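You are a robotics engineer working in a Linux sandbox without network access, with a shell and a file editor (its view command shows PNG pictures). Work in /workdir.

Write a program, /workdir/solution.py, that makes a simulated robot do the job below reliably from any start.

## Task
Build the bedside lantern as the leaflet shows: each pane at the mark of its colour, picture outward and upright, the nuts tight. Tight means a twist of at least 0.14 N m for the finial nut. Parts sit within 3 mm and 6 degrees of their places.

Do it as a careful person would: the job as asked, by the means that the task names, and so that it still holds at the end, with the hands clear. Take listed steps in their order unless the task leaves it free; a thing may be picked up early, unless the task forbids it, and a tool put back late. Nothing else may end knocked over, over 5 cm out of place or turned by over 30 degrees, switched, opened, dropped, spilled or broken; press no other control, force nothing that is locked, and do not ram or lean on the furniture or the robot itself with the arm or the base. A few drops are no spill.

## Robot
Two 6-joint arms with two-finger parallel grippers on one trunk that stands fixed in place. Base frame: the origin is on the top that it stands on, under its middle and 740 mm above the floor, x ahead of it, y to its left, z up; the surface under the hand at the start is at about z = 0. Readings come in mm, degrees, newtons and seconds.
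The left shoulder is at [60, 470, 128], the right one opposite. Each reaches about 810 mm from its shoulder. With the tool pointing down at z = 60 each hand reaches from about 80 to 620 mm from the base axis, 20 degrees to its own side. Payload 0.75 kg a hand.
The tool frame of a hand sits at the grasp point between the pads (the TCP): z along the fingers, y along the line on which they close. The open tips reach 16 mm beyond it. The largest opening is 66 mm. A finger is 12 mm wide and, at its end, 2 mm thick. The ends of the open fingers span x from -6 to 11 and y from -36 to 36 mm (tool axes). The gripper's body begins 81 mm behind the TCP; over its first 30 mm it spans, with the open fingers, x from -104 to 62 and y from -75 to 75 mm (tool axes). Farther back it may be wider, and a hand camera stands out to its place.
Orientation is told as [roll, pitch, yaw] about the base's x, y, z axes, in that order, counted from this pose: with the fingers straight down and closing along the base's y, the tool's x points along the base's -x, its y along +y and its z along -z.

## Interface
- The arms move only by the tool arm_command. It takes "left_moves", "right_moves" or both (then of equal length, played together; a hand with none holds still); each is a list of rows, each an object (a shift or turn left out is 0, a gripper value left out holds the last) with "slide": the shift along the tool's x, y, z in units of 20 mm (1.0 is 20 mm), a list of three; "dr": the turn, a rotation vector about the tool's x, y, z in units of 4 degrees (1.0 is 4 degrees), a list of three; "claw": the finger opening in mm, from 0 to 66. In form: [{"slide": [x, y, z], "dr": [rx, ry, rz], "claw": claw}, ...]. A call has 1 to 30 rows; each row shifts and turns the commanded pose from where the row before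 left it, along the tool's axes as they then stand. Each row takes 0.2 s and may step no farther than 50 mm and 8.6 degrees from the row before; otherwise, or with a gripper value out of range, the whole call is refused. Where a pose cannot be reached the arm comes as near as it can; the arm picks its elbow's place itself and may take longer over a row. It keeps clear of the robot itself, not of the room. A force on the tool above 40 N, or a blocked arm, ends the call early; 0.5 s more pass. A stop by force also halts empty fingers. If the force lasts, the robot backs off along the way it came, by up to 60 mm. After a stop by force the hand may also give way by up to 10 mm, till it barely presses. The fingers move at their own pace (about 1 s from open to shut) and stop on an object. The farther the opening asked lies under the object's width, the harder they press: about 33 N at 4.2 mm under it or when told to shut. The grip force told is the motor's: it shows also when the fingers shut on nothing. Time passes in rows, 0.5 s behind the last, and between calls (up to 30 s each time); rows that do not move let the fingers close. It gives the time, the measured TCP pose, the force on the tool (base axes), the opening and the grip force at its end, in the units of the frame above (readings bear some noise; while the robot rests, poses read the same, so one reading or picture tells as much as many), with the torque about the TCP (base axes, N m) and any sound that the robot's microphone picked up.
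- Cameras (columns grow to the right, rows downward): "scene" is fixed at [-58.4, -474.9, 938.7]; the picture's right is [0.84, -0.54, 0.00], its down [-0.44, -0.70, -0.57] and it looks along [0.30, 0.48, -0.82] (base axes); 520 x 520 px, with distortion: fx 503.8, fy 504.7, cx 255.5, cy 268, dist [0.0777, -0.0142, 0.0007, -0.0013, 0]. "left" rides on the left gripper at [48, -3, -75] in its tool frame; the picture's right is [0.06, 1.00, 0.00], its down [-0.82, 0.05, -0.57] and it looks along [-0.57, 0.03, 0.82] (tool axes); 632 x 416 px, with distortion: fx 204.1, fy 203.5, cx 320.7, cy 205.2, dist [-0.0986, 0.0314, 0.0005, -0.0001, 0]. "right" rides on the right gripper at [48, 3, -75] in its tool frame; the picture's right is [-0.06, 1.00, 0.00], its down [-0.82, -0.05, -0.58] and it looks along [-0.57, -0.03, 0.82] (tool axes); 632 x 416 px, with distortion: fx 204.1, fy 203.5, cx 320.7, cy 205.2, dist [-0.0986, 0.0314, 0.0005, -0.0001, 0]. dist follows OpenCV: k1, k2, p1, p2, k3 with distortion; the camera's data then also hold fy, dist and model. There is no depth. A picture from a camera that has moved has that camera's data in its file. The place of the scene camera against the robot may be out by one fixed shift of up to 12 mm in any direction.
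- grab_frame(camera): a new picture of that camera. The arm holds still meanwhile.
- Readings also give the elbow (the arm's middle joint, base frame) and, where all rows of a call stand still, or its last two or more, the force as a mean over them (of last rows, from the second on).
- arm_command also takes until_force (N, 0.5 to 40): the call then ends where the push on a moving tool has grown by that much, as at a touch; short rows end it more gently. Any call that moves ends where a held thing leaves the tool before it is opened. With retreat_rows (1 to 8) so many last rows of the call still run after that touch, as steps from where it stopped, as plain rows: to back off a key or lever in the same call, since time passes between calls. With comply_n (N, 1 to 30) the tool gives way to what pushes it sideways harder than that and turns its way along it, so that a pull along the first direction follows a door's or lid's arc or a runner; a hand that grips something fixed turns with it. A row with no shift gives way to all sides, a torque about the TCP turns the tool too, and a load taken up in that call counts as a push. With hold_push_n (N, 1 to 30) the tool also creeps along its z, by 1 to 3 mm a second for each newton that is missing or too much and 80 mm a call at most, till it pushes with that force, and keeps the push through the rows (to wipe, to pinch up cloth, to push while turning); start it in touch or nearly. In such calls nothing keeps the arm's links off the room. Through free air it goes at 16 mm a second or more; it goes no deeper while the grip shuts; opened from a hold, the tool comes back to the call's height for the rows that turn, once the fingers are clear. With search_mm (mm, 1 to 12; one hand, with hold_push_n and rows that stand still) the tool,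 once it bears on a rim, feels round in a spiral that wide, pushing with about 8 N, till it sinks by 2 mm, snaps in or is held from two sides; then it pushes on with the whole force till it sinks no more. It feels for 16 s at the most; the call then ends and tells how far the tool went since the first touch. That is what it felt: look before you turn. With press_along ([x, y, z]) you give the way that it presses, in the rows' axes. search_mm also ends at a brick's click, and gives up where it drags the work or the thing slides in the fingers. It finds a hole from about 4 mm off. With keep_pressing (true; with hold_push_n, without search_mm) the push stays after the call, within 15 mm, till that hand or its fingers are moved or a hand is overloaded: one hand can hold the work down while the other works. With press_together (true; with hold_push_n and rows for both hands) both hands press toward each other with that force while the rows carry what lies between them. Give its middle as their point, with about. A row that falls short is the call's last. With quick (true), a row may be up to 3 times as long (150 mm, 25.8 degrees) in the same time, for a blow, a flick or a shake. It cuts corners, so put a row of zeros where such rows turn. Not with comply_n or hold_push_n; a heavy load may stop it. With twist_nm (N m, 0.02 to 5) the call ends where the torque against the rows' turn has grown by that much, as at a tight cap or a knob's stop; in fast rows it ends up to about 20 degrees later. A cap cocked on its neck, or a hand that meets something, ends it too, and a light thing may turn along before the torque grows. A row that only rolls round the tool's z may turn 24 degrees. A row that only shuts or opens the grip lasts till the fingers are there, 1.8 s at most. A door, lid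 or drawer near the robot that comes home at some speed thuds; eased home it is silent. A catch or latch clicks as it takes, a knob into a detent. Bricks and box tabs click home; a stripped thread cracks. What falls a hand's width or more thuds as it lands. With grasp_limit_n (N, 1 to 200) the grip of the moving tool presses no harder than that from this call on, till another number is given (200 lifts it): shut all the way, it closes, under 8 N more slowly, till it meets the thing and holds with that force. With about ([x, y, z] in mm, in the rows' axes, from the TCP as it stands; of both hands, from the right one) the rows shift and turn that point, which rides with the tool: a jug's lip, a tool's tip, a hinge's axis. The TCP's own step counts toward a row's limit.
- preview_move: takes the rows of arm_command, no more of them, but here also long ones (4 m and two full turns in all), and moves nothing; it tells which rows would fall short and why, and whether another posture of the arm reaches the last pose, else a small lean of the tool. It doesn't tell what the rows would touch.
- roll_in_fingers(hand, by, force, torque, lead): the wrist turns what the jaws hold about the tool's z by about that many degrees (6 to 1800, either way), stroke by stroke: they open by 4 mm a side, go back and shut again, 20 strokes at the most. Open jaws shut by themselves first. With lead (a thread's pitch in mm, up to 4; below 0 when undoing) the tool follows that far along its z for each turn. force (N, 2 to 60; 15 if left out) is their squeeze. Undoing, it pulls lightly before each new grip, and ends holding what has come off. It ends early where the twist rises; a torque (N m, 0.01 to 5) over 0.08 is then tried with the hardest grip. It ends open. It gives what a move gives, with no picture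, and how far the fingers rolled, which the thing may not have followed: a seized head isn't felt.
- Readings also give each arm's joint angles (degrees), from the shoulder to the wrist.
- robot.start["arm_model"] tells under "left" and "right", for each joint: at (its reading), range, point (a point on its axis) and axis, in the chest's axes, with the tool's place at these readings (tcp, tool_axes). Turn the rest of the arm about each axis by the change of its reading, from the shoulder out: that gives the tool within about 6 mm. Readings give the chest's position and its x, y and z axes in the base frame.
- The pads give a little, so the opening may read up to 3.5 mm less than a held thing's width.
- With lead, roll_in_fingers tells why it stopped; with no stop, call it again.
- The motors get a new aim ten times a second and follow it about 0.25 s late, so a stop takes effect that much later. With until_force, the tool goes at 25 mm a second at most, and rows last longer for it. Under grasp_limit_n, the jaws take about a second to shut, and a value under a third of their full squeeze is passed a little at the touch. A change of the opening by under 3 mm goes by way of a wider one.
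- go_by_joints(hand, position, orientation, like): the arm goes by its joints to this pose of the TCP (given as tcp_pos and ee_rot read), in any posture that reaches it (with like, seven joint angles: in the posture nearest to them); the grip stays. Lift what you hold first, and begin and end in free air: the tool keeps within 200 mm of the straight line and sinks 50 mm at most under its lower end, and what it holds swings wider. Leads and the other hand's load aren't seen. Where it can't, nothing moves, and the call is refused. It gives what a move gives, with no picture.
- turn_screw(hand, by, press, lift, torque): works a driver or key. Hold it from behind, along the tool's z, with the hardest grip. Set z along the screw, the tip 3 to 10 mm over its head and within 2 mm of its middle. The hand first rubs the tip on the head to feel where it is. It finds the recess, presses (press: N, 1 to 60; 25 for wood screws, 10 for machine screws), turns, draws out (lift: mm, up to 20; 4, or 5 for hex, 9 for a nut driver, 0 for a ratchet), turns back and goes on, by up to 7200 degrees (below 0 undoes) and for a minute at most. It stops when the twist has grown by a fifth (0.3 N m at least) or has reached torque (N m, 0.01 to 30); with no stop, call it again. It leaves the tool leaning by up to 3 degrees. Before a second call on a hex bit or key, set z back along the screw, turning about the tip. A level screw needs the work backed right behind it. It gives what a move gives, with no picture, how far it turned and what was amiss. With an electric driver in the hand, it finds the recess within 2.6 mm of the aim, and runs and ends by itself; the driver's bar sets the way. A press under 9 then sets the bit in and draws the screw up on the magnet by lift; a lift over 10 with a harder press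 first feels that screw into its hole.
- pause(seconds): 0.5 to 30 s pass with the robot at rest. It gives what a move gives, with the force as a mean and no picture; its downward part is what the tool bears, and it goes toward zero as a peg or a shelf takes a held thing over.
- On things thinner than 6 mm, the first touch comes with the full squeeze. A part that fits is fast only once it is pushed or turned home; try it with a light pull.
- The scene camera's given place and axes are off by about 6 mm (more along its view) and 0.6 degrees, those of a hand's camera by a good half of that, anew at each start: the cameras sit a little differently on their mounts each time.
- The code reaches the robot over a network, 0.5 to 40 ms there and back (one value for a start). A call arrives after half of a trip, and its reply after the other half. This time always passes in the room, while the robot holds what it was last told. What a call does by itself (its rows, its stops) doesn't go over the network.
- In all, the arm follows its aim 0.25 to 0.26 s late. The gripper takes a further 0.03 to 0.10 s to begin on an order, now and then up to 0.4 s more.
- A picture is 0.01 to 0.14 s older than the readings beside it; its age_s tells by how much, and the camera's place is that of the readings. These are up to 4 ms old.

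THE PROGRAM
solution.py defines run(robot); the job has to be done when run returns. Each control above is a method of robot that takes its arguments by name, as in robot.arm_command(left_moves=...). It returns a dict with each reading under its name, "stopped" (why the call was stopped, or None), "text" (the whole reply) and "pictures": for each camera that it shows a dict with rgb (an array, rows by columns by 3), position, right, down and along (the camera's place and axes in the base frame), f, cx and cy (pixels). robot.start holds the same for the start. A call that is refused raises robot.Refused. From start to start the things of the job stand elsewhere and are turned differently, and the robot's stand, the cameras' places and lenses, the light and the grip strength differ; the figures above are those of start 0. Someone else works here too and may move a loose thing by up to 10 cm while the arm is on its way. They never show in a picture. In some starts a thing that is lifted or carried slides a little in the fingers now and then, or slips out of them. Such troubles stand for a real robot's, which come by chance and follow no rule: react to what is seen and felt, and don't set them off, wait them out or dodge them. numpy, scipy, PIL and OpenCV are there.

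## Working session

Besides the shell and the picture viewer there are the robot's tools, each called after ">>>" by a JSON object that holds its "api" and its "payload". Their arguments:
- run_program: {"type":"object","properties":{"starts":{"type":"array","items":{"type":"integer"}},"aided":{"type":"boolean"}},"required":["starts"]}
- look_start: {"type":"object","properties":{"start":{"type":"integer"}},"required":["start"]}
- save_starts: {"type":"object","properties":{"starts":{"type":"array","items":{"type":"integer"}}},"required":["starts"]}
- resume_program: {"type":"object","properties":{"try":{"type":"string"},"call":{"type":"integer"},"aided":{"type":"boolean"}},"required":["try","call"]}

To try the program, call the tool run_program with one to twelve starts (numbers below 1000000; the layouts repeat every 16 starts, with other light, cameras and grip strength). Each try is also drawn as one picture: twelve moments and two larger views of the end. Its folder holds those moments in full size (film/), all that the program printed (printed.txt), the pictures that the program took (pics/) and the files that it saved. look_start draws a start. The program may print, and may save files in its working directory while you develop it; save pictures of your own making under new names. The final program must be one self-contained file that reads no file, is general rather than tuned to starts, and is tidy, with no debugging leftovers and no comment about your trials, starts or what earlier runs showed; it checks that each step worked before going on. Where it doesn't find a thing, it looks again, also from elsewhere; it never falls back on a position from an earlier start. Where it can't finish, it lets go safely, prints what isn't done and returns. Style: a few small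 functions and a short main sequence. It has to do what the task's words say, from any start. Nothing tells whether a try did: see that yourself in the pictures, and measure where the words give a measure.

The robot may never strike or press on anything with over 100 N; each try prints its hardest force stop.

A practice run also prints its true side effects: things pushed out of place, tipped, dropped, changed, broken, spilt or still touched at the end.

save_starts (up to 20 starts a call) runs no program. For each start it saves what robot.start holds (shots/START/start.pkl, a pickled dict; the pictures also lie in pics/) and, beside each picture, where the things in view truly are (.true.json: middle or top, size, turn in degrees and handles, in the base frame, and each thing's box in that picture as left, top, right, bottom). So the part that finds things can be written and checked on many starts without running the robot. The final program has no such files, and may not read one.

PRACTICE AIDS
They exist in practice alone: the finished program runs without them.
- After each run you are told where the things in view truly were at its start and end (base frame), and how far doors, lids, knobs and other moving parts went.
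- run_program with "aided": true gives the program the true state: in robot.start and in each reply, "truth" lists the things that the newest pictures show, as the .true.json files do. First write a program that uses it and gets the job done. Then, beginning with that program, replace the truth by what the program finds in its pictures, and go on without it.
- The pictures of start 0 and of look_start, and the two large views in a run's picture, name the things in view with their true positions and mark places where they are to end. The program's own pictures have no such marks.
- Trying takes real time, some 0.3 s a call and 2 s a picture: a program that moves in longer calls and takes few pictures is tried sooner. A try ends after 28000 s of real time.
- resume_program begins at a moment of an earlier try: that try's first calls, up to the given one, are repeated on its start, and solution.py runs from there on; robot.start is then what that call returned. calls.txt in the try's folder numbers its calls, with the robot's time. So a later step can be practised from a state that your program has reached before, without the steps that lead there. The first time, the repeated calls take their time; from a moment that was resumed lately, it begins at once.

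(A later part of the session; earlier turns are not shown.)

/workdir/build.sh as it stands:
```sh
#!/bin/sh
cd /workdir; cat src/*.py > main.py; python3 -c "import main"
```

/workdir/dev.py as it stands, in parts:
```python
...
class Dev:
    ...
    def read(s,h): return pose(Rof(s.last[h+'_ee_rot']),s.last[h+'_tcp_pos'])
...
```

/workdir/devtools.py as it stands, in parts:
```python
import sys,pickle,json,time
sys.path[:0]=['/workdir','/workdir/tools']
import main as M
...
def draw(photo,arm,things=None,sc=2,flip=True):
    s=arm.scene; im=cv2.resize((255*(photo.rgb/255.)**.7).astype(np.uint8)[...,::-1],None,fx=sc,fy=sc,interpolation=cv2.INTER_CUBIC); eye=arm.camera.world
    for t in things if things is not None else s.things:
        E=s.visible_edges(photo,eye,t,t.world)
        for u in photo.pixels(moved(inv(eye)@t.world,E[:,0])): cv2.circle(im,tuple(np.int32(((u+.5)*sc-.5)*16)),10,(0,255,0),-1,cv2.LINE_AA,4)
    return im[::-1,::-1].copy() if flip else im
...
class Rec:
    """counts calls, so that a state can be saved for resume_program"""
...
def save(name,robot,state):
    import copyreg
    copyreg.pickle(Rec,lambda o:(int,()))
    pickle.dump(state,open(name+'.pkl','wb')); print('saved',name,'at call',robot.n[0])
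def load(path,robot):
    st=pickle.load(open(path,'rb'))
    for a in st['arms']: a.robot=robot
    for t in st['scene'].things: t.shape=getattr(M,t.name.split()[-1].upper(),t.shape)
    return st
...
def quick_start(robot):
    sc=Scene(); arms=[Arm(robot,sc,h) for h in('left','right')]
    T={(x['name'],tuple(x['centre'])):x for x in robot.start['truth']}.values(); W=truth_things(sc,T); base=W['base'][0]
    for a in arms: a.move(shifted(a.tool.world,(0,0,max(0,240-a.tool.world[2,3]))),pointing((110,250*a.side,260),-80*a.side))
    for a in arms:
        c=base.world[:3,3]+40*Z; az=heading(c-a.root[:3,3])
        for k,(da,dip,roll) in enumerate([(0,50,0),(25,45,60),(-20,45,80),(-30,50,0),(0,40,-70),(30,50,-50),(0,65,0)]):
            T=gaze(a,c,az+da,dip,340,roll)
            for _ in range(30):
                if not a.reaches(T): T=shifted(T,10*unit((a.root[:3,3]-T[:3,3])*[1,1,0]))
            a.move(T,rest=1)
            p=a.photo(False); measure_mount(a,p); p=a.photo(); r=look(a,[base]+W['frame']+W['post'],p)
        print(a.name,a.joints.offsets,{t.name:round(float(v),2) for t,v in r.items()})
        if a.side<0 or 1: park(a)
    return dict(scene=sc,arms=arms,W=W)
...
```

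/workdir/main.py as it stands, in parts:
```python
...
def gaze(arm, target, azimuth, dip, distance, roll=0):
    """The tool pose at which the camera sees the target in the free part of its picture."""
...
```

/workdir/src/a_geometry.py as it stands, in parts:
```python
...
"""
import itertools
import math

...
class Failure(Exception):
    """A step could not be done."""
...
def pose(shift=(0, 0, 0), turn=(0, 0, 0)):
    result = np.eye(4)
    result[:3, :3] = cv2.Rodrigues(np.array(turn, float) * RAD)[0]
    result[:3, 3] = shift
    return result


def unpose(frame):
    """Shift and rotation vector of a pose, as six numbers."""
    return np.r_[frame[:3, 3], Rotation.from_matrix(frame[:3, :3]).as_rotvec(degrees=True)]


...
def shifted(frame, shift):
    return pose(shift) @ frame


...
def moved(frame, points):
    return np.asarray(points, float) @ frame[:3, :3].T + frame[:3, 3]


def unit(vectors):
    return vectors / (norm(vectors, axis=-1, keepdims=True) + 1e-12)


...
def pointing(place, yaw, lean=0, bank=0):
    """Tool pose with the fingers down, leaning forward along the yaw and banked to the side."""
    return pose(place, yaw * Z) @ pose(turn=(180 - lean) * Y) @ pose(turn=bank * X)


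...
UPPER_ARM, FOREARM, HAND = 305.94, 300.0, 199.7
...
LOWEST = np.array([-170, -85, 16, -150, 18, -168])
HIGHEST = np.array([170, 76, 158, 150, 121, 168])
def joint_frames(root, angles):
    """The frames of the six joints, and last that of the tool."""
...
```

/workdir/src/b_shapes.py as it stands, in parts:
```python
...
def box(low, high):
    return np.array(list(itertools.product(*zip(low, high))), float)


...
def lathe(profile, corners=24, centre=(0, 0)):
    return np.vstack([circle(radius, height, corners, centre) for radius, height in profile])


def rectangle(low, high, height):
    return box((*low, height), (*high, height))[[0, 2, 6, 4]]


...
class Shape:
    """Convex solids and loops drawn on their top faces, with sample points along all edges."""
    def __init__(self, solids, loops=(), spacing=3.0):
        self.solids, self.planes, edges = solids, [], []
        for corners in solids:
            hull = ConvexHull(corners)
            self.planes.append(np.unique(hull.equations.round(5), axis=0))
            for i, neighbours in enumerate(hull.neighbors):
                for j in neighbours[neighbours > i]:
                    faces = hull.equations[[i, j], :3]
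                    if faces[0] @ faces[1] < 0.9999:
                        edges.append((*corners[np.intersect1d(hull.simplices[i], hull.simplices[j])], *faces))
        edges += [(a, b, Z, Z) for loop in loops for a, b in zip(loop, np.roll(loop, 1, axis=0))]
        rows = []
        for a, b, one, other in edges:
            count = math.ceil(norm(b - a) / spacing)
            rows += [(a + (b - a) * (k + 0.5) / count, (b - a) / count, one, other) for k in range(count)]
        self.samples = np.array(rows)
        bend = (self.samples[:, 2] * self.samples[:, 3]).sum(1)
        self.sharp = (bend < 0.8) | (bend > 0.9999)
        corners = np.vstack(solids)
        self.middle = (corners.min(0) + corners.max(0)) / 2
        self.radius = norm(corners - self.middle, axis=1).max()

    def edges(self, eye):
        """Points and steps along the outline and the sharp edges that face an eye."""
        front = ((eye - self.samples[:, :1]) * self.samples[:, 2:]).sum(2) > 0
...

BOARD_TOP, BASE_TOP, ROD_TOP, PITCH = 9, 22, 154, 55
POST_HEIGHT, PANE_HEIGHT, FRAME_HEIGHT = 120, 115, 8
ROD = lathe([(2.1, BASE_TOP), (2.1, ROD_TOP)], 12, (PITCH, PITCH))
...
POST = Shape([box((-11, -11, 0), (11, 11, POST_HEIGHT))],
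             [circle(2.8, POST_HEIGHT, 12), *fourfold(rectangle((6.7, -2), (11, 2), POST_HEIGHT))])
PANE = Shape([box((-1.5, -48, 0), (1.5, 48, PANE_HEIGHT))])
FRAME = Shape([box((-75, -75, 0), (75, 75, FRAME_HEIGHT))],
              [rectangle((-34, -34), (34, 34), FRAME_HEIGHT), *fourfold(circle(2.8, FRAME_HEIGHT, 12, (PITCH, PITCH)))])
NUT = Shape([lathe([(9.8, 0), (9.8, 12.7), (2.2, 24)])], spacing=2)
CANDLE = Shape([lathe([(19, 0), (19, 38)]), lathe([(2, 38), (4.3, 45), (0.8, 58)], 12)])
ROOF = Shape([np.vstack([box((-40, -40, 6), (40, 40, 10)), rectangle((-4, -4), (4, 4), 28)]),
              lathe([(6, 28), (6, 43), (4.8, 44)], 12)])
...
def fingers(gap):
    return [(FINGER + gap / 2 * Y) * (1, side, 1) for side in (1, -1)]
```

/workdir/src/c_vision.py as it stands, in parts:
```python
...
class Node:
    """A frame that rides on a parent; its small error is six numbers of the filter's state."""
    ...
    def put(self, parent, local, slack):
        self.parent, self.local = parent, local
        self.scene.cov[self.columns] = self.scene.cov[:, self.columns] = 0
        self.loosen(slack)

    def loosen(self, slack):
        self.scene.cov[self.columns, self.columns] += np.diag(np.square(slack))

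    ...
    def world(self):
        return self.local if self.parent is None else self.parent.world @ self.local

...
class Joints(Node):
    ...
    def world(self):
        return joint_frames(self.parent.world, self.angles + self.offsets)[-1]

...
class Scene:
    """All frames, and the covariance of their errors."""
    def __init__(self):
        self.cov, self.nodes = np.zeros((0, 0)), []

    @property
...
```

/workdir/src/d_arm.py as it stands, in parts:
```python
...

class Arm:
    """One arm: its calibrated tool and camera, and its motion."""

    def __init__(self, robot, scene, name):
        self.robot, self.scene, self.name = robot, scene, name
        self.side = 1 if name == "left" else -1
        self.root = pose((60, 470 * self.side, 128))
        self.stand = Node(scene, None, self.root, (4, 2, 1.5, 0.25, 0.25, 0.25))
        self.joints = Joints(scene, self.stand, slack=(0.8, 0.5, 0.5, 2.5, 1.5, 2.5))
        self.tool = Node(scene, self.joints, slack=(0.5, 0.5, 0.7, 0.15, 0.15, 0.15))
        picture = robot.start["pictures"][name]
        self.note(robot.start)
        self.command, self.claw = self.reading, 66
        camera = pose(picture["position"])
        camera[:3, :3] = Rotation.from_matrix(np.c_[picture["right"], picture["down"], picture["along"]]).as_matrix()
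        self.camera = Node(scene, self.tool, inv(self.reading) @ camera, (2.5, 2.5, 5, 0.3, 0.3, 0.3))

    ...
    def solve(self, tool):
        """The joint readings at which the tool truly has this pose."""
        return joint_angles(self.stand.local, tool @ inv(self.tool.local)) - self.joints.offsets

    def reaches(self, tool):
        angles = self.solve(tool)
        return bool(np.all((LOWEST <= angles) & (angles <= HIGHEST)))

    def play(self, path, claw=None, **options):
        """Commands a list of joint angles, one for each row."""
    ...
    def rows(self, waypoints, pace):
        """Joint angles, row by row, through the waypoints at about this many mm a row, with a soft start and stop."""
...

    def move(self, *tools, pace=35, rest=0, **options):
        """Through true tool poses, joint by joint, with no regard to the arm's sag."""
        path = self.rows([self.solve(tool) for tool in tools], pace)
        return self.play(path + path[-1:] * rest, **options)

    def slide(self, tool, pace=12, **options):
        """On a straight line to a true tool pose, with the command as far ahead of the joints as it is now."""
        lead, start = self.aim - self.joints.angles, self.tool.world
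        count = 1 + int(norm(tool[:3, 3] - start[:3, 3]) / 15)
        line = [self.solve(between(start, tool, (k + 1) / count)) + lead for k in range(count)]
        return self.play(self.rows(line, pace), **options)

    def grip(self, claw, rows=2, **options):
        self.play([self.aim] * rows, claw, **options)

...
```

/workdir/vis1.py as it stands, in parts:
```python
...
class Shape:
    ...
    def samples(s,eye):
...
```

View /tmp/a.png

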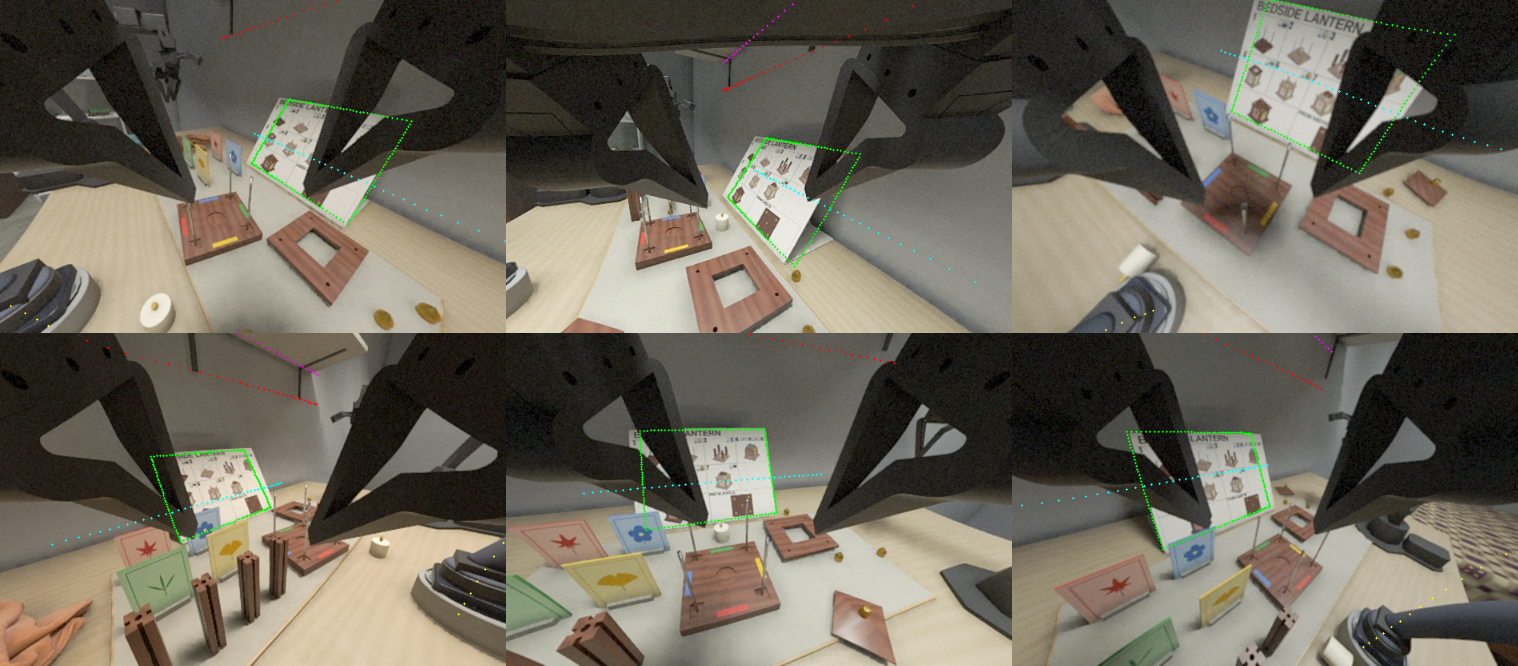

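```bash
cd /workdir; python3 - <<'E'
f='src/a_geometry.py';s=open(f).read()
s=s.replace("import itertools\n","import functools\nimport itertools\n")
open(f,'w').write(s)
f='src/b_shapes.py';s=open(f).read()
s=s.replace('''        self.radius = norm(corners - self.middle, axis=1).max()
''','''        self.radius = norm(corners - self.middle, axis=1).max()
        points = np.vstack([corners, self.samples[:, 0]])
        self.points = points[np.unique((points / 5).round(), axis=0, return_index=True)[1]]
''')
s=s.replace('''BOARD_TOP, BASE_TOP, ROD_TOP, PITCH = 9, 22, 154, 55
''','''def gap_between(one, here, other, there):
    """A lower bound for the distance between two placed shapes; below zero where they overlap."""
    apart = norm(moved(here, one.middle) - moved(there, other.middle)) - one.radius - other.radius
    if apart > 30:
        return apart
    relative = inv(there) @ here
    return min(other.clearance(moved(relative, one.points)), one.clearance(moved(inv(relative), other.points)))


BOARD_TOP, BASE_TOP, ROD_TOP, PITCH, SOCKET = 9, 22, 154, 55, 18
''')
s=s.rstrip()+'''


@functools.lru_cache(None)
def gripper(gap):
    """The fingers at this opening, and their rail, the two cameras and the wrist with some room around them."""
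    finger = np.vstack([rectangle((-2, 0), (9.5, 2.5), 16.5), box((-27, 0, -68), (27, 24, -35))]) + gap / 2 * Y
    return Shape([finger, finger * (1, -1, 1), box((-31, -81, -100), (31, 81, -64)), box((27, -16, -97), (67, 16, -68)),
                  box((-110, -27, -139), (-36, 27, -80)), box((-36, -36, -228), (36, 36, -97))], spacing=8)


ARM_TUBE = Shape([box((-38, -38, -30), (38, 38, FOREARM - 30))], spacing=25)
TABLE = Shape([box((-400, -900, -100), (900, 900, 0)), box((830, -900, 0), (930, 900, 900))], spacing=500)
MAST = Shape([lathe([(52, 0), (52, 40), (38, 100)], 12), lathe([(35, 0), (35, 900)], 8)], spacing=15)
ARM_FOOT = Shape([box((-105, -105, -128), (105, 105, -105)), lathe([(80, -128), (80, 30)], 8)], spacing=20)


'''
open(f,'w').write(s)
f='src/c_vision.py';s=open(f).read()
s=s.replace("self.cov, self.nodes = np.zeros((0, 0)), []","self.cov, self.nodes = np.zeros((0, 0)), []\n        self.fixtures = [(TABLE, pose()), (MAST, pose())]")
open(f,'w').write(s)
f='src/d_arm.py';s=open(f).read()
s=s.replace('''        self.stand = Node(''','''        self.other = None
        scene.fixtures.append((ARM_FOOT, self.root))
        self.stand = Node(''')
a=s.index("    def move(self");b=s.index("    def slide(self")
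s=s[:a]+'''    def body(self, angles, claw):
        frames = joint_frames(self.stand.local, angles + self.joints.offsets)
        return [(gripper(round(claw)), frames[-1] @ self.tool.local), (ARM_TUBE, frames[3])]

    def clearance(self, angles, claw, ignored=(), extra=()):
        """The distance between the arm, with what it holds, and all else."""
        body = self.body(angles, claw)
        held = [thing for thing in self.scene.things if thing.parent is self.tool]
        body += [(thing.shape, body[0][1] @ thing.local) for thing in held if thing not in ignored]
        others = [(thing.shape, thing.world) for thing in self.scene.things if thing not in [*held, *ignored]]
        arms = min(gap_between(*a, *b) for a in body for b in self.other.body(self.other.joints.angles, self.other.gap))
        return min(arms - 25, *(gap_between(*a, *b) for a in body for b in [*others, *self.scene.fixtures, *extra]))

    def raised(self, tool, height):
        """This pose higher up, drawn in toward the shoulder as far as the reach demands."""
        inward = unit((self.root[:3, 3] - tool[:3, 3]) * (1, 1, 0))
        poses = (shifted(tool, height * Z + step * inward) for step in range(0, 200, 10))
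        return next(filter(self.reaches, poses), tool)

    def route(self, tool, claw):
        """Joint waypoints of a clear way to this pose, or None."""
        start, goal = self.joints.angles, self.solve(tool)
        needed = min(14, self.clearance(start, claw) - 1.5, self.clearance(goal, claw) - 1.5)
        lifts = sorted(itertools.product((0, 40, 90, 160, 240), repeat=2), key=sum)
        detours = [[], [self.solve(self.home)]]
        for detour, (first, last) in itertools.product(detours, lifts):
            way = [start, self.solve(self.raised(self.tool.world, first)), *detour, self.solve(self.raised(tool, last)), goal]
            steps = [q for a, b in zip(way, way[1:]) for q in np.linspace(a, b, 2 + int(norm((b - a) * REACH_OF_JOINTS) / 20))]
            if all(self.clearance(q, claw) > needed for q in steps[3::4] + steps):
                return way[1:]
        return None

    def travel(self, tool, claw=None):
        """By a clear way to a true tool pose, with no regard to the arm's sag."""
        way = self.route(tool, max(self.gap, claw or 0))
        if way is None:
            raise Failure(f"the {self.name} arm finds no clear way")
        path = self.rows(way, 35)
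        if not self.play(path + path[-1:], claw):
            raise Failure(f"the {self.name} arm was stopped on its way")

    @property
    def home(self):
        return pointing((150, 290 * self.side, 270), -62 * self.side)

    def move(self, *tools, pace=35, rest=0, **options):
        path = self.rows([self.solve(tool) for tool in tools], pace)
        return self.play(path + path[-1:] * rest, **options)

'''+s[b:]
s=s.replace("class Arm:","REACH_OF_JOINTS = np.array([9, 9, 7, 4, 4, 2])\n\n\nclass Arm:")
open(f,'w').write(s)
E
cat > src/f_handle.py <<'E'
# ---------------------------------------------------------------- picking and placing

PAD = np.array([3, 0, 11])


class Grasp:
    """A way to hold a part: the tool's pose in the part's frame, and the width between the fingers."""

    def __init__(self, point, yaw, lean, width, cost=0):
        self.tool = pointing(point, yaw, lean) @ pose(-PAD)
        self.width, self.opening, self.cost = width, min(width + 18, 66), abs(lean) + cost


LEANS = (0, 10, -10, 20, -20, 30, -30, 40, -40)
GRASPS = {
    POST: [Grasp((0, 0, 100), yaw, lean, 22) for yaw in range(0, 360, 90) for lean in (*LEANS, 50)],
    PANE: [Grasp((0, aside, 101), yaw, lean, 3, abs(aside)) for yaw in (90, 270) for lean in LEANS for aside in (0, 15, -15)],
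    FRAME: [Grasp(moved(pose(turn=side * Z), (54.5, 0, 6)), side + yaw, lean, 41)
            for side in range(0, 360, 90) for yaw in (90, 270) for lean in LEANS[:5]],
    NUT: [Grasp((0, 0, 7.5), yaw, 0, 20) for yaw in range(0, 360, 30)],
    CANDLE: [Grasp((0, 0, 30), yaw, lean, 38) for yaw in range(0, 360, 15) for lean in LEANS[:7]],
    ROOF: [Grasp((0, 0, 36), yaw, lean, 12) for yaw in range(0, 360, 15) for lean in LEANS[:7]],
}


def strain(arm, tool):
    """How awkward a pose is for the arm; infinite if it is out of reach."""
    angles = arm.solve(tool)
    room = np.minimum(angles - LOWEST, HIGHEST - angles)
    return np.inf if room.min() < 0 else (np.clip((20, 20, 30, 100, 15, 80) - room, 0, None) * (1, 1, 1.2, 0.3, 1, 0.2)).sum()


def plan(arms, thing, goals, grasps, lift):
    """The easiest arm, grasp and goal pose by which the thing can be taken and set down from a height, or None."""
    options = []
    for arm, grasp in itertools.product(arms, grasps):
        start = thing.world @ grasp.tool
        cost = grasp.cost + strain(arm, start) + strain(arm, shifted(start, 45 * Z))
        for goal in goals if cost < np.inf else ():
            end = goal @ grasp.tool
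            options.append((cost + strain(arm, end) + strain(arm, shifted(end, lift * Z)), arm, grasp, goal))
    for cost, arm, grasp, goal in sorted(options, key=lambda option: option[0]):
        ends = [shifted(frame @ grasp.tool, height * Z) for frame in (thing.world, goal) for height in (0, 25)]
        if cost < np.inf and all(arm.clearance(arm.solve(end), grasp.opening, [thing]) > 0.5 for end in ends):
            return arm, grasp, goal
    return None


def pick(arm, thing, grasp):
    """Takes the thing and lifts it a little."""
    arm.travel(shifted(thing.world @ grasp.tool, 60 * Z), grasp.opening)
    look(arm)
    arm.slide(shifted(thing.world @ grasp.tool, 42 * Z))
    for height in (22, 8, 0):
        arm.slide(shifted(thing.world @ grasp.tool, height * Z))
        if height == 22:
            look(arm, [thing])
    arm.grip(0, 4)
    thing.put(arm.tool, inv(arm.tool.world) @ thing.world, (1, 1.5, 1, 1.5, 1.5, 2))
    arm.slide(shifted(arm.tool.world, 45 * Z))
    look(arm, [thing])


def watch(arm, target, azimuths):
    """Brings the idle arm's camera to where it sees the target from the side."""
    for azimuth, distance, dip in itertools.product(azimuths, (220, 280, 340), (20, 35)):
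        view = gaze(arm, target, azimuth, dip, distance)
        if arm.reaches(view) and arm.clearance(arm.solve(view), 66) > 30 and arm.route(view, 66):
            arm.travel(view, 66)
            return True
    return False


def carry(arm, thing, goal, **options):
    """Slides the held thing to a pose, and gives its offset from that pose."""
    arm.slide(goal @ inv(thing.local), **options)
    return unpose(inv(goal) @ thing.world)


def insert(arm, thing, base, seat, depth, azimuths):
    """Lowers the held thing onto its seat in the base's frame; its guides begin `depth` above the seat."""
    def above(height):
        return base.world @ shifted(seat, height * Z)

    def observe():
        for viewer in (arm, arm.other):
            look(viewer, [base, *[part for part in arm.scene.things if part.parent is base], thing])

    arm.travel(above(depth + 35) @ inv(thing.local))
    watch(arm.other, above(depth + 20)[:3, 3], azimuths)
    observe()
    for attempt in range(5):
        for height in (22, 14, 8, 4, 2):
            carry(arm, thing, above(depth + height))
            if height in (14, 4):
                observe()
        carry(arm, thing, above(depth - 2))
        offset = carry(arm, thing, above(depth - 6))
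        if offset[2] < 3:
            break
        carry(arm, thing, above(depth + 30))
        thing.loosen((1, 1, 1, 1.5, 1.5, 1.5))
        observe()
    else:
        raise Failure(f"the {thing.name} does not go in")
    for height in [*range(depth - 30, 15, -25), *[h for h in (8, 3) if h < depth - 6], 0, -2]:
        carry(arm, thing, above(height))


def release(arm, thing, parent, local, grasp):
    arm.grip(grasp.width + 12, 3)
    thing.put(parent, local, (0.5, 0.5, 1, 0.4, 0.4, 1.5))
    arm.slide(shifted(arm.tool.world, 50 * Z))


def mount(arms, thing, base, seats, depth, azimuths):
    goals = [base.world @ seat for seat in seats]
    choice = plan(arms, thing, goals, GRASPS[thing.shape], depth + 35)
    if choice is None:
        raise Failure(f"no arm can bring the {thing.name} to its place")
    arm, grasp, goal = choice
    seat = inv(base.world) @ goal
    pick(arm, thing, grasp)
    insert(arm, thing, base, seat, depth, azimuths)
    release(arm, thing, base, seat, grasp)
    look(arm)
    look(arm.other)


E
./build.sh; python3 - <<'E'
s=open('/workdir/devtools.py').read()
s=s.replace("sc=Scene(); arms=[Arm(robot,sc,h) for h in('left','right')]","sc=Scene(); arms=[Arm(robot,sc,h) for h in('left','right')]; arms[0].other,arms[1].other=arms[::-1]")
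s+='''
LOG=[None]
def log(*a):
    if LOG[0] is None: LOG[0]=open('log.txt','w')
    print(*a,file=LOG[0],flush=True)
def f1(v,n=1): return '['+' '.join(f'{x:.{n}f}' for x in v)+']'
def hook(robot,pictures=True):
    look0,carry0,plan0=M.look,M.carry,M.plan
    def look(arm,things=None,photo=None):
        photo=photo or arm.photo(); before={t:inv(arm.camera.world)@t.world for t in arm.scene.things}; r=look0(arm,things,photo)
        log(robot.n[0],' look',arm.name[0],*[f"{t.name}:{v:.2f}/{norm(unpose(inv(before[t])@inv(arm.camera.world)@t.world)[:3]):.1f}" for t,v in r.items()])
        if pictures: cv2.imwrite(f'o{robot.n[0]:04d}{arm.name[0]}.jpg',draw(photo,arm,list(r)))
        return r
    def carry(arm,thing,goal,**k):
        r=carry0(arm,thing,goal,**k); log(robot.n[0],'  carry z',round(goal[2,3],1),f1(r),'F',f1(arm.force,0),'gap',arm.gap,arm.reply['stopped'] or ''); return r
    def plan(arms,thing,*a,**k):
        t=time.process_time(); r=plan0(arms,thing,*a,**k)
        log(robot.n[0],'PLAN',thing.name,f1(thing.world[:3,3]),r and (r[0].name,f1(unpose(r[1].tool)),r[1].cost,f1(r[2][:3,3])),round(time.process_time()-t,1),'s'); return r
    M.look,M.carry,M.plan=look,carry,plan
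    for n in ('pick','insert','release','watch'):
        def wrap(f,n=n):
            def g(arm,*a,**k):
                r=f(arm,*a,**k); t=a[0]
                log(robot.n[0],n.upper(),arm.name[0],'t',arm.reply['clock'],'gap',arm.gap,f1(arm.tool.world[:3,3]),f1(unpose(t.local)) if isinstance(t,Node) else r); return r
            return g
        setattr(M,n,wrap(getattr(M,n)))
'''
open('/workdir/devtools.py','w').write(s)
E
cat > solution.py <<'E'
import sys; sys.path.insert(0,'/workdir')
from devtools import *
def run(robot):
    robot=Rec(robot); robot.n[0]=97; st=load('/workdir/runs/015_start2/post1.pkl',robot); L,R=st['arms']; W=st['W']; sc=st['scene']; base=W['base'][0]; hook(robot)
    L.other,R.other=R,L; sc.fixtures=[(TABLE,pose()),(MAST,pose()),(ARM_FOOT,L.root),(ARM_FOOT,R.root)]
    p=st['post']; p.put(base,inv(base.world)@p.world,(.3,.3,.3,.2,.2,.5))
    R.travel(R.home)
    ks=sorted([k for k in range(4) if k!=st['k']],key=lambda k:-norm(moved(base.world@pose(turn=90*k*Z),(55,55,0))-L.root[:3,3]))
    for k,post in zip(ks,sorted([t for t in W['post'] if t is not p],key=lambda t:t.world[1,3])):
        M.mount([L],post,base,[pose(turn=90*k*Z)@pose((55,55,SOCKET),90*j*Z) for j in range(4)],136,(135,120,45,60,90))
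    save('posts',robot,st)
    pane=min(W['pane'],key=lambda t:t.world[1,3]+t.world[0,3]); pane.local=pane.local@pose(turn=180*Z)
    M.mount([L],pane,base,[pose(turn=270*Z)@pose((55,0,22))],116,(135,120,45,60,90))
    save('pane1',robot,st)
E
```

```text
(no output)
```

>>> {"api": "resume_program", "payload": {"try": "015_start2", "call": 97, "aided": true}}

```text
start 2: the program crashed; ended at 96 s after 0 calls; force stops 0; side effects: none; picture: runs/016_start2/film.png
truly, at the start (base frame, mm): lantern base middle [261.0, 15.0, 86.0], turned -180.0 degrees; battery candle middle [130.0, -212.0, 19.0], turned -87.0 degrees; corner post middle [225.0, 190.0, 69.0], turned -90.0 degrees; corner post middle [225.0, 256.0, 69.0], turned -90.0 degrees; corner post middle [225.0, 322.0, 69.0], turned -90.0 degrees; corner post middle [225.0, 388.0, 69.0], turned -90.0 degrees; lantern pane middle [443.0, 355.0, 67.0], turned -90.0 degrees; lantern pane middle [325.0, 220.0, 67.0], turned -90.0 degrees; lantern pane middle [323.0, 355.0, 67.0], turned -90.0 degrees; lantern pane middle [443.0, 220.0, 67.0], turned -90.0 degrees; top frame middle [410.0, -155.0, 25.0], turned -90.0 degrees; lantern roof middle [399.0, -357.0, 28.0], turned -93.0 degrees; finial nut middle [229.0, -255.0, 21.0], turned -77.0 degrees; finial nut middle [297.0, -249.0, 21.0], turned -168.0 degrees; finial nut middle [411.0, -285.0, 21.0], turned 90.0 degrees; finial nut middle [469.0, -285.0, 21.0], turned 90.0 degrees
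truly, at the end (base frame, mm): lantern base middle [261.0, 15.0, 86.0], turned -180.0 degrees; battery candle middle [130.0, -212.0, 19.0], turned -87.0 degrees; corner post middle [206.0, 70.0, 87.0], turned -90.0 degrees; corner post middle [225.0, 256.0, 69.0], turned -90.0 degrees; corner post middle [225.0, 322.0, 69.0], turned -90.0 degrees; corner post middle [225.0, 388.0, 69.0], turned -90.0 degrees; lantern pane middle [443.0, 355.0, 67.0], turned -90.0 degrees; lantern pane middle [325.0, 220.0, 67.0], turned -90.0 degrees; lantern pane middle [323.0, 355.0, 67.0], turned -90.0 degrees; lantern pane middle [443.0, 220.0, 67.0], turned -90.0 degrees; top frame middle [410.0, -155.0, 25.0], turned -90.0 degrees; lantern roof middle [399.0, -357.0, 28.0], turned -93.0 degrees; finial nut middle [229.0, -255.0, 21.0], turned -77.0 degrees; finial nut middle [297.0, -249.0, 21.0], turned -168.0 degrees; finial nut middle [411.0, -285.0, 21.0], turned 90.0 degrees; finial nut middle [469.0, -285.0, 21.0], turned 90.0 degrees
Traceback (most recent call last):
  File "solution.py", line 7, in run
    R.travel(R.home)
    ~~~~~~~~^^^^^^^^
  File "/workdir/main.py", line 519, in travel
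    raise Failure(f"the {self.name} arm finds no clear way")
main.Failure: the right arm finds no clear way
```

```bash
cd /workdir; grep -v look runs/016_start2/log.txt | cut -c1-130 | awk 'NR<=22 || NR>66'
```

```text
grep: runs/016_start2/log.txt: No such file or directory
```

```bash
cd /workdir && ls && wc -l src/*.py devtools.py && cat src/a_geometry.py src/b_shapes.py
```

```text
__pycache__
build.sh
dev.py
devtools.py
kin.py
main.py
old
pics
runs
shots
solution.py
src
start0
tools
vis0.py
vis1.py
  106 src/a_geometry.py
  113 src/b_shapes.py
  188 src/c_vision.py
  139 src/d_arm.py
   29 src/e_look.py
  129 src/f_handle.py
   98 devtools.py
  802 total
"""Builds the bedside lantern: candle, posts, panes, top frame, nuts and roof on the base.

The hand cameras find the parts by colour and then follow them by their edges. One Kalman filter holds
the poses of all parts and the errors of both arms, so each picture also calibrates the arm that took it.
Lengths are in mm and angles in degrees; a pose is a 4 x 4 matrix.
"""
import functools
import itertools
import math

import cv2
import numpy as np
from numpy.linalg import inv, norm
from scipy.spatial import ConvexHull
from scipy.spatial.transform import Rotation

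RAD = math.pi / 180
X, Y, Z = np.eye(3)


class Failure(Exception):
    """A step could not be done."""


# ---------------------------------------------------------------- geometry

def pose(shift=(0, 0, 0), turn=(0, 0, 0)):
    result = np.eye(4)
    result[:3, :3] = cv2.Rodrigues(np.array(turn, float) * RAD)[0]
    result[:3, 3] = shift
    return result


def unpose(frame):
    """Shift and rotation vector of a pose, as six numbers."""
    return np.r_[frame[:3, 3], Rotation.from_matrix(frame[:3, :3]).as_rotvec(degrees=True)]


def nudged(frame, step):
    return frame @ pose(step[:3], step[3:])


def shifted(frame, shift):
    return pose(shift) @ frame


def between(first, second, share):
    return nudged(first, share * unpose(inv(first) @ second))


def moved(frame, points):
    return np.asarray(points, float) @ frame[:3, :3].T + frame[:3, 3]


def unit(vectors):
    return vectors / (norm(vectors, axis=-1, keepdims=True) + 1e-12)


def heading(vector):
    return math.degrees(math.atan2(vector[1], vector[0]))


def tilt(frame):
    return math.degrees(math.acos(np.clip(frame[2, 2], -1, 1)))


def adjoint(frame):
    """Turns a small step in the frame's own axes into a twist in its parent's axes."""
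    axes = frame[:3, :3]
    return np.block([[axes, np.cross(frame[:3, 3], axes.T).T * RAD], [np.zeros((3, 3)), axes]])


def pointing(place, yaw, lean=0, bank=0):
    """Tool pose with the fingers down, leaning forward along the yaw and banked to the side."""
    return pose(place, yaw * Z) @ pose(turn=(180 - lean) * Y) @ pose(turn=bank * X)


# ---------------------------------------------------------------- kinematics

UPPER_ARM, FOREARM, HAND = 305.94, 300.0, 199.7
LINKS = ((0, Z), (0, Y), (UPPER_ARM, Y), (0, Z), (FOREARM, Y), (0, Z))
LOWEST = np.array([-170, -85, 16, -150, 18, -168])
HIGHEST = np.array([170, 76, 158, 150, 121, 168])


def joint_frames(root, angles):
    """The frames of the six joints, and last that of the tool."""
    frames = []
    for (length, axis), angle in zip(LINKS, angles):
        root = root @ pose(length * Z, angle * axis)
        frames.append(root)
    return frames + [root @ pose(HAND * Z)]


def joint_angles(root, tool):
    """Inverse kinematics, elbow up. Out of reach, the elbow comes out straight."""
    tool = inv(root) @ tool
    wrist = tool[:3, 3] - HAND * tool[:3, 2]
    elbow = math.acos(np.clip((wrist @ wrist - UPPER_ARM ** 2 - FOREARM ** 2) / (2 * UPPER_ARM * FOREARM), -1, 1))
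    shoulder = (math.atan2(norm(wrist[:2]), wrist[2])
                - math.atan2(FOREARM * math.sin(elbow), UPPER_ARM + FOREARM * math.cos(elbow)))
    rest = inv(pose(turn=heading(wrist) * Z) @ pose(turn=(shoulder + elbow) / RAD * Y)) @ tool
    return np.array([heading(wrist), shoulder / RAD, elbow / RAD,
                     heading(rest[:2, 2]), tilt(rest), heading(rest[2, :2] * (-1, 1))])


# ---------------------------------------------------------------- shapes

def box(low, high):
    return np.array(list(itertools.product(*zip(low, high))), float)


def circle(radius, height, corners=24, centre=(0, 0)):
    angles = (np.arange(corners) + 0.5) * 2 * math.pi / corners
    return np.c_[centre[0] + radius * np.cos(angles), centre[1] + radius * np.sin(angles), np.full(corners, height)]


def lathe(profile, corners=24, centre=(0, 0)):
    return np.vstack([circle(radius, height, corners, centre) for radius, height in profile])


def rectangle(low, high, height):
    return box((*low, height), (*high, height))[[0, 2, 6, 4]]


def fourfold(*parts):
    return [moved(pose(turn=90 * k * Z), part) for k in range(4) for part in parts]


class Shape:
    """Convex solids and loops drawn on their top faces, with sample points along all edges."""

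    def __init__(self, solids, loops=(), spacing=3.0):
        self.solids, self.planes, edges = solids, [], []
        for corners in solids:
            hull = ConvexHull(corners)
            self.planes.append(np.unique(hull.equations.round(5), axis=0))
            for i, neighbours in enumerate(hull.neighbors):
                for j in neighbours[neighbours > i]:
                    faces = hull.equations[[i, j], :3]
                    if faces[0] @ faces[1] < 0.9999:
                        edges.append((*corners[np.intersect1d(hull.simplices[i], hull.simplices[j])], *faces))
        edges += [(a, b, Z, Z) for loop in loops for a, b in zip(loop, np.roll(loop, 1, axis=0))]
        rows = []
        for a, b, one, other in edges:
            count = math.ceil(norm(b - a) / spacing)
            rows += [(a + (b - a) * (k + 0.5) / count, (b - a) / count, one, other) for k in range(count)]
        self.samples = np.array(rows)
        bend = (self.samples[:, 2] * self.samples[:, 3]).sum(1)
        self.sharp = (bend < 0.8) | (bend > 0.9999)
        corners = np.vstack(solids)
        self.middle = (corners.min(0) + corners.max(0)) / 2
        self.radius = norm(corners - self.middle, axis=1).max()
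        points = np.vstack([corners, self.samples[:, 0]])
        self.points = points[np.unique((points / 5).round(), axis=0, return_index=True)[1]]

    def edges(self, eye):
        """Points and steps along the outline and the sharp edges that face an eye."""
        front = ((eye - self.samples[:, :1]) * self.samples[:, 2:]).sum(2) > 0
        return self.samples[(front[:, 0] != front[:, 1]) | (front[:, 0] & self.sharp), :2]

    def hides(self, points, eye):
        hidden = np.zeros(len(points), bool)
        for planes in self.planes:
            near = points @ planes[:, :3].T + planes[:, 3] + 0.2
            rate = planes[:, :3] @ eye + planes[:, 3] + 0.2 - near + 1e-9
            crossing = -near / rate
            hidden |= np.where(rate < 0, crossing, 0).max(1).clip(0) < np.where(rate > 0, crossing, 1).min(1).clip(None, 1)
        return hidden

    def clearance(self, points):
        return min((points @ planes[:, :3].T + planes[:, 3]).max(1).min() for planes in self.planes)


def gap_between(one, here, other, there):
    """A lower bound for the distance between two placed shapes; below zero where they overlap."""
    apart = norm(moved(here, one.middle) - moved(there, other.middle)) - one.radius - other.radius
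    if apart > 30:
        return apart
    relative = inv(there) @ here
    return min(other.clearance(moved(relative, one.points)), one.clearance(moved(inv(relative), other.points)))


BOARD_TOP, BASE_TOP, ROD_TOP, PITCH, SOCKET = 9, 22, 154, 55, 18
POST_HEIGHT, PANE_HEIGHT, FRAME_HEIGHT = 120, 115, 8
ROD = lathe([(2.1, BASE_TOP), (2.1, ROD_TOP)], 12, (PITCH, PITCH))
BASE = Shape([box((-80, -80, 0), (80, 80, BASE_TOP)), *fourfold(ROD)],
             fourfold(rectangle((64.9, -25.4), (74.9, 25.4), BASE_TOP)), 4)
POST = Shape([box((-11, -11, 0), (11, 11, POST_HEIGHT))],
             [circle(2.8, POST_HEIGHT, 12), *fourfold(rectangle((6.7, -2), (11, 2), POST_HEIGHT))])
PANE = Shape([box((-1.5, -48, 0), (1.5, 48, PANE_HEIGHT))])
FRAME = Shape([box((-75, -75, 0), (75, 75, FRAME_HEIGHT))],
              [rectangle((-34, -34), (34, 34), FRAME_HEIGHT), *fourfold(circle(2.8, FRAME_HEIGHT, 12, (PITCH, PITCH)))])
NUT = Shape([lathe([(9.8, 0), (9.8, 12.7), (2.2, 24)])], spacing=2)
CANDLE = Shape([lathe([(19, 0), (19, 38)]), lathe([(2, 38), (4.3, 45), (0.8, 58)], 12)])
ROOF = Shape([np.vstack([box((-40, -40, 6), (40, 40, 10)), rectangle((-4, -4), (4, 4), 28)]),
              lathe([(6, 28), (6, 43), (4.8, 44)], 12)])

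FINGER = np.array([(8.8, 0.25, 16.5), (-1.15, -0.12, 15.5), (15.2, 17.5, -19), (-18.5, 4.74, -31)])


def fingers(gap):
    return [(FINGER + gap / 2 * Y) * (1, side, 1) for side in (1, -1)]


@functools.lru_cache(None)
def gripper(gap):
    """The fingers at this opening, and their rail, the two cameras and the wrist with some room around them."""
    finger = np.vstack([rectangle((-2, 0), (9.5, 2.5), 16.5), box((-27, 0, -68), (27, 24, -35))]) + gap / 2 * Y
    return Shape([finger, finger * (1, -1, 1), box((-31, -81, -100), (31, 81, -64)), box((27, -16, -97), (67, 16, -68)),
                  box((-110, -27, -139), (-36, 27, -80)), box((-36, -36, -228), (36, 36, -97))], spacing=8)


ARM_TUBE = Shape([box((-38, -38, -30), (38, 38, FOREARM - 30))], spacing=25)
TABLE = Shape([box((-400, -900, -100), (900, 900, 0)), box((830, -900, 0), (930, 900, 900))], spacing=500)
MAST = Shape([lathe([(52, 0), (52, 40), (38, 100)], 12), lathe([(35, 0), (35, 900)], 8)], spacing=15)
ARM_FOOT = Shape([box((-105, -105, -128), (105, 105, -105)), lathe([(80, -128), (80, 30)], 8)], spacing=20)
```

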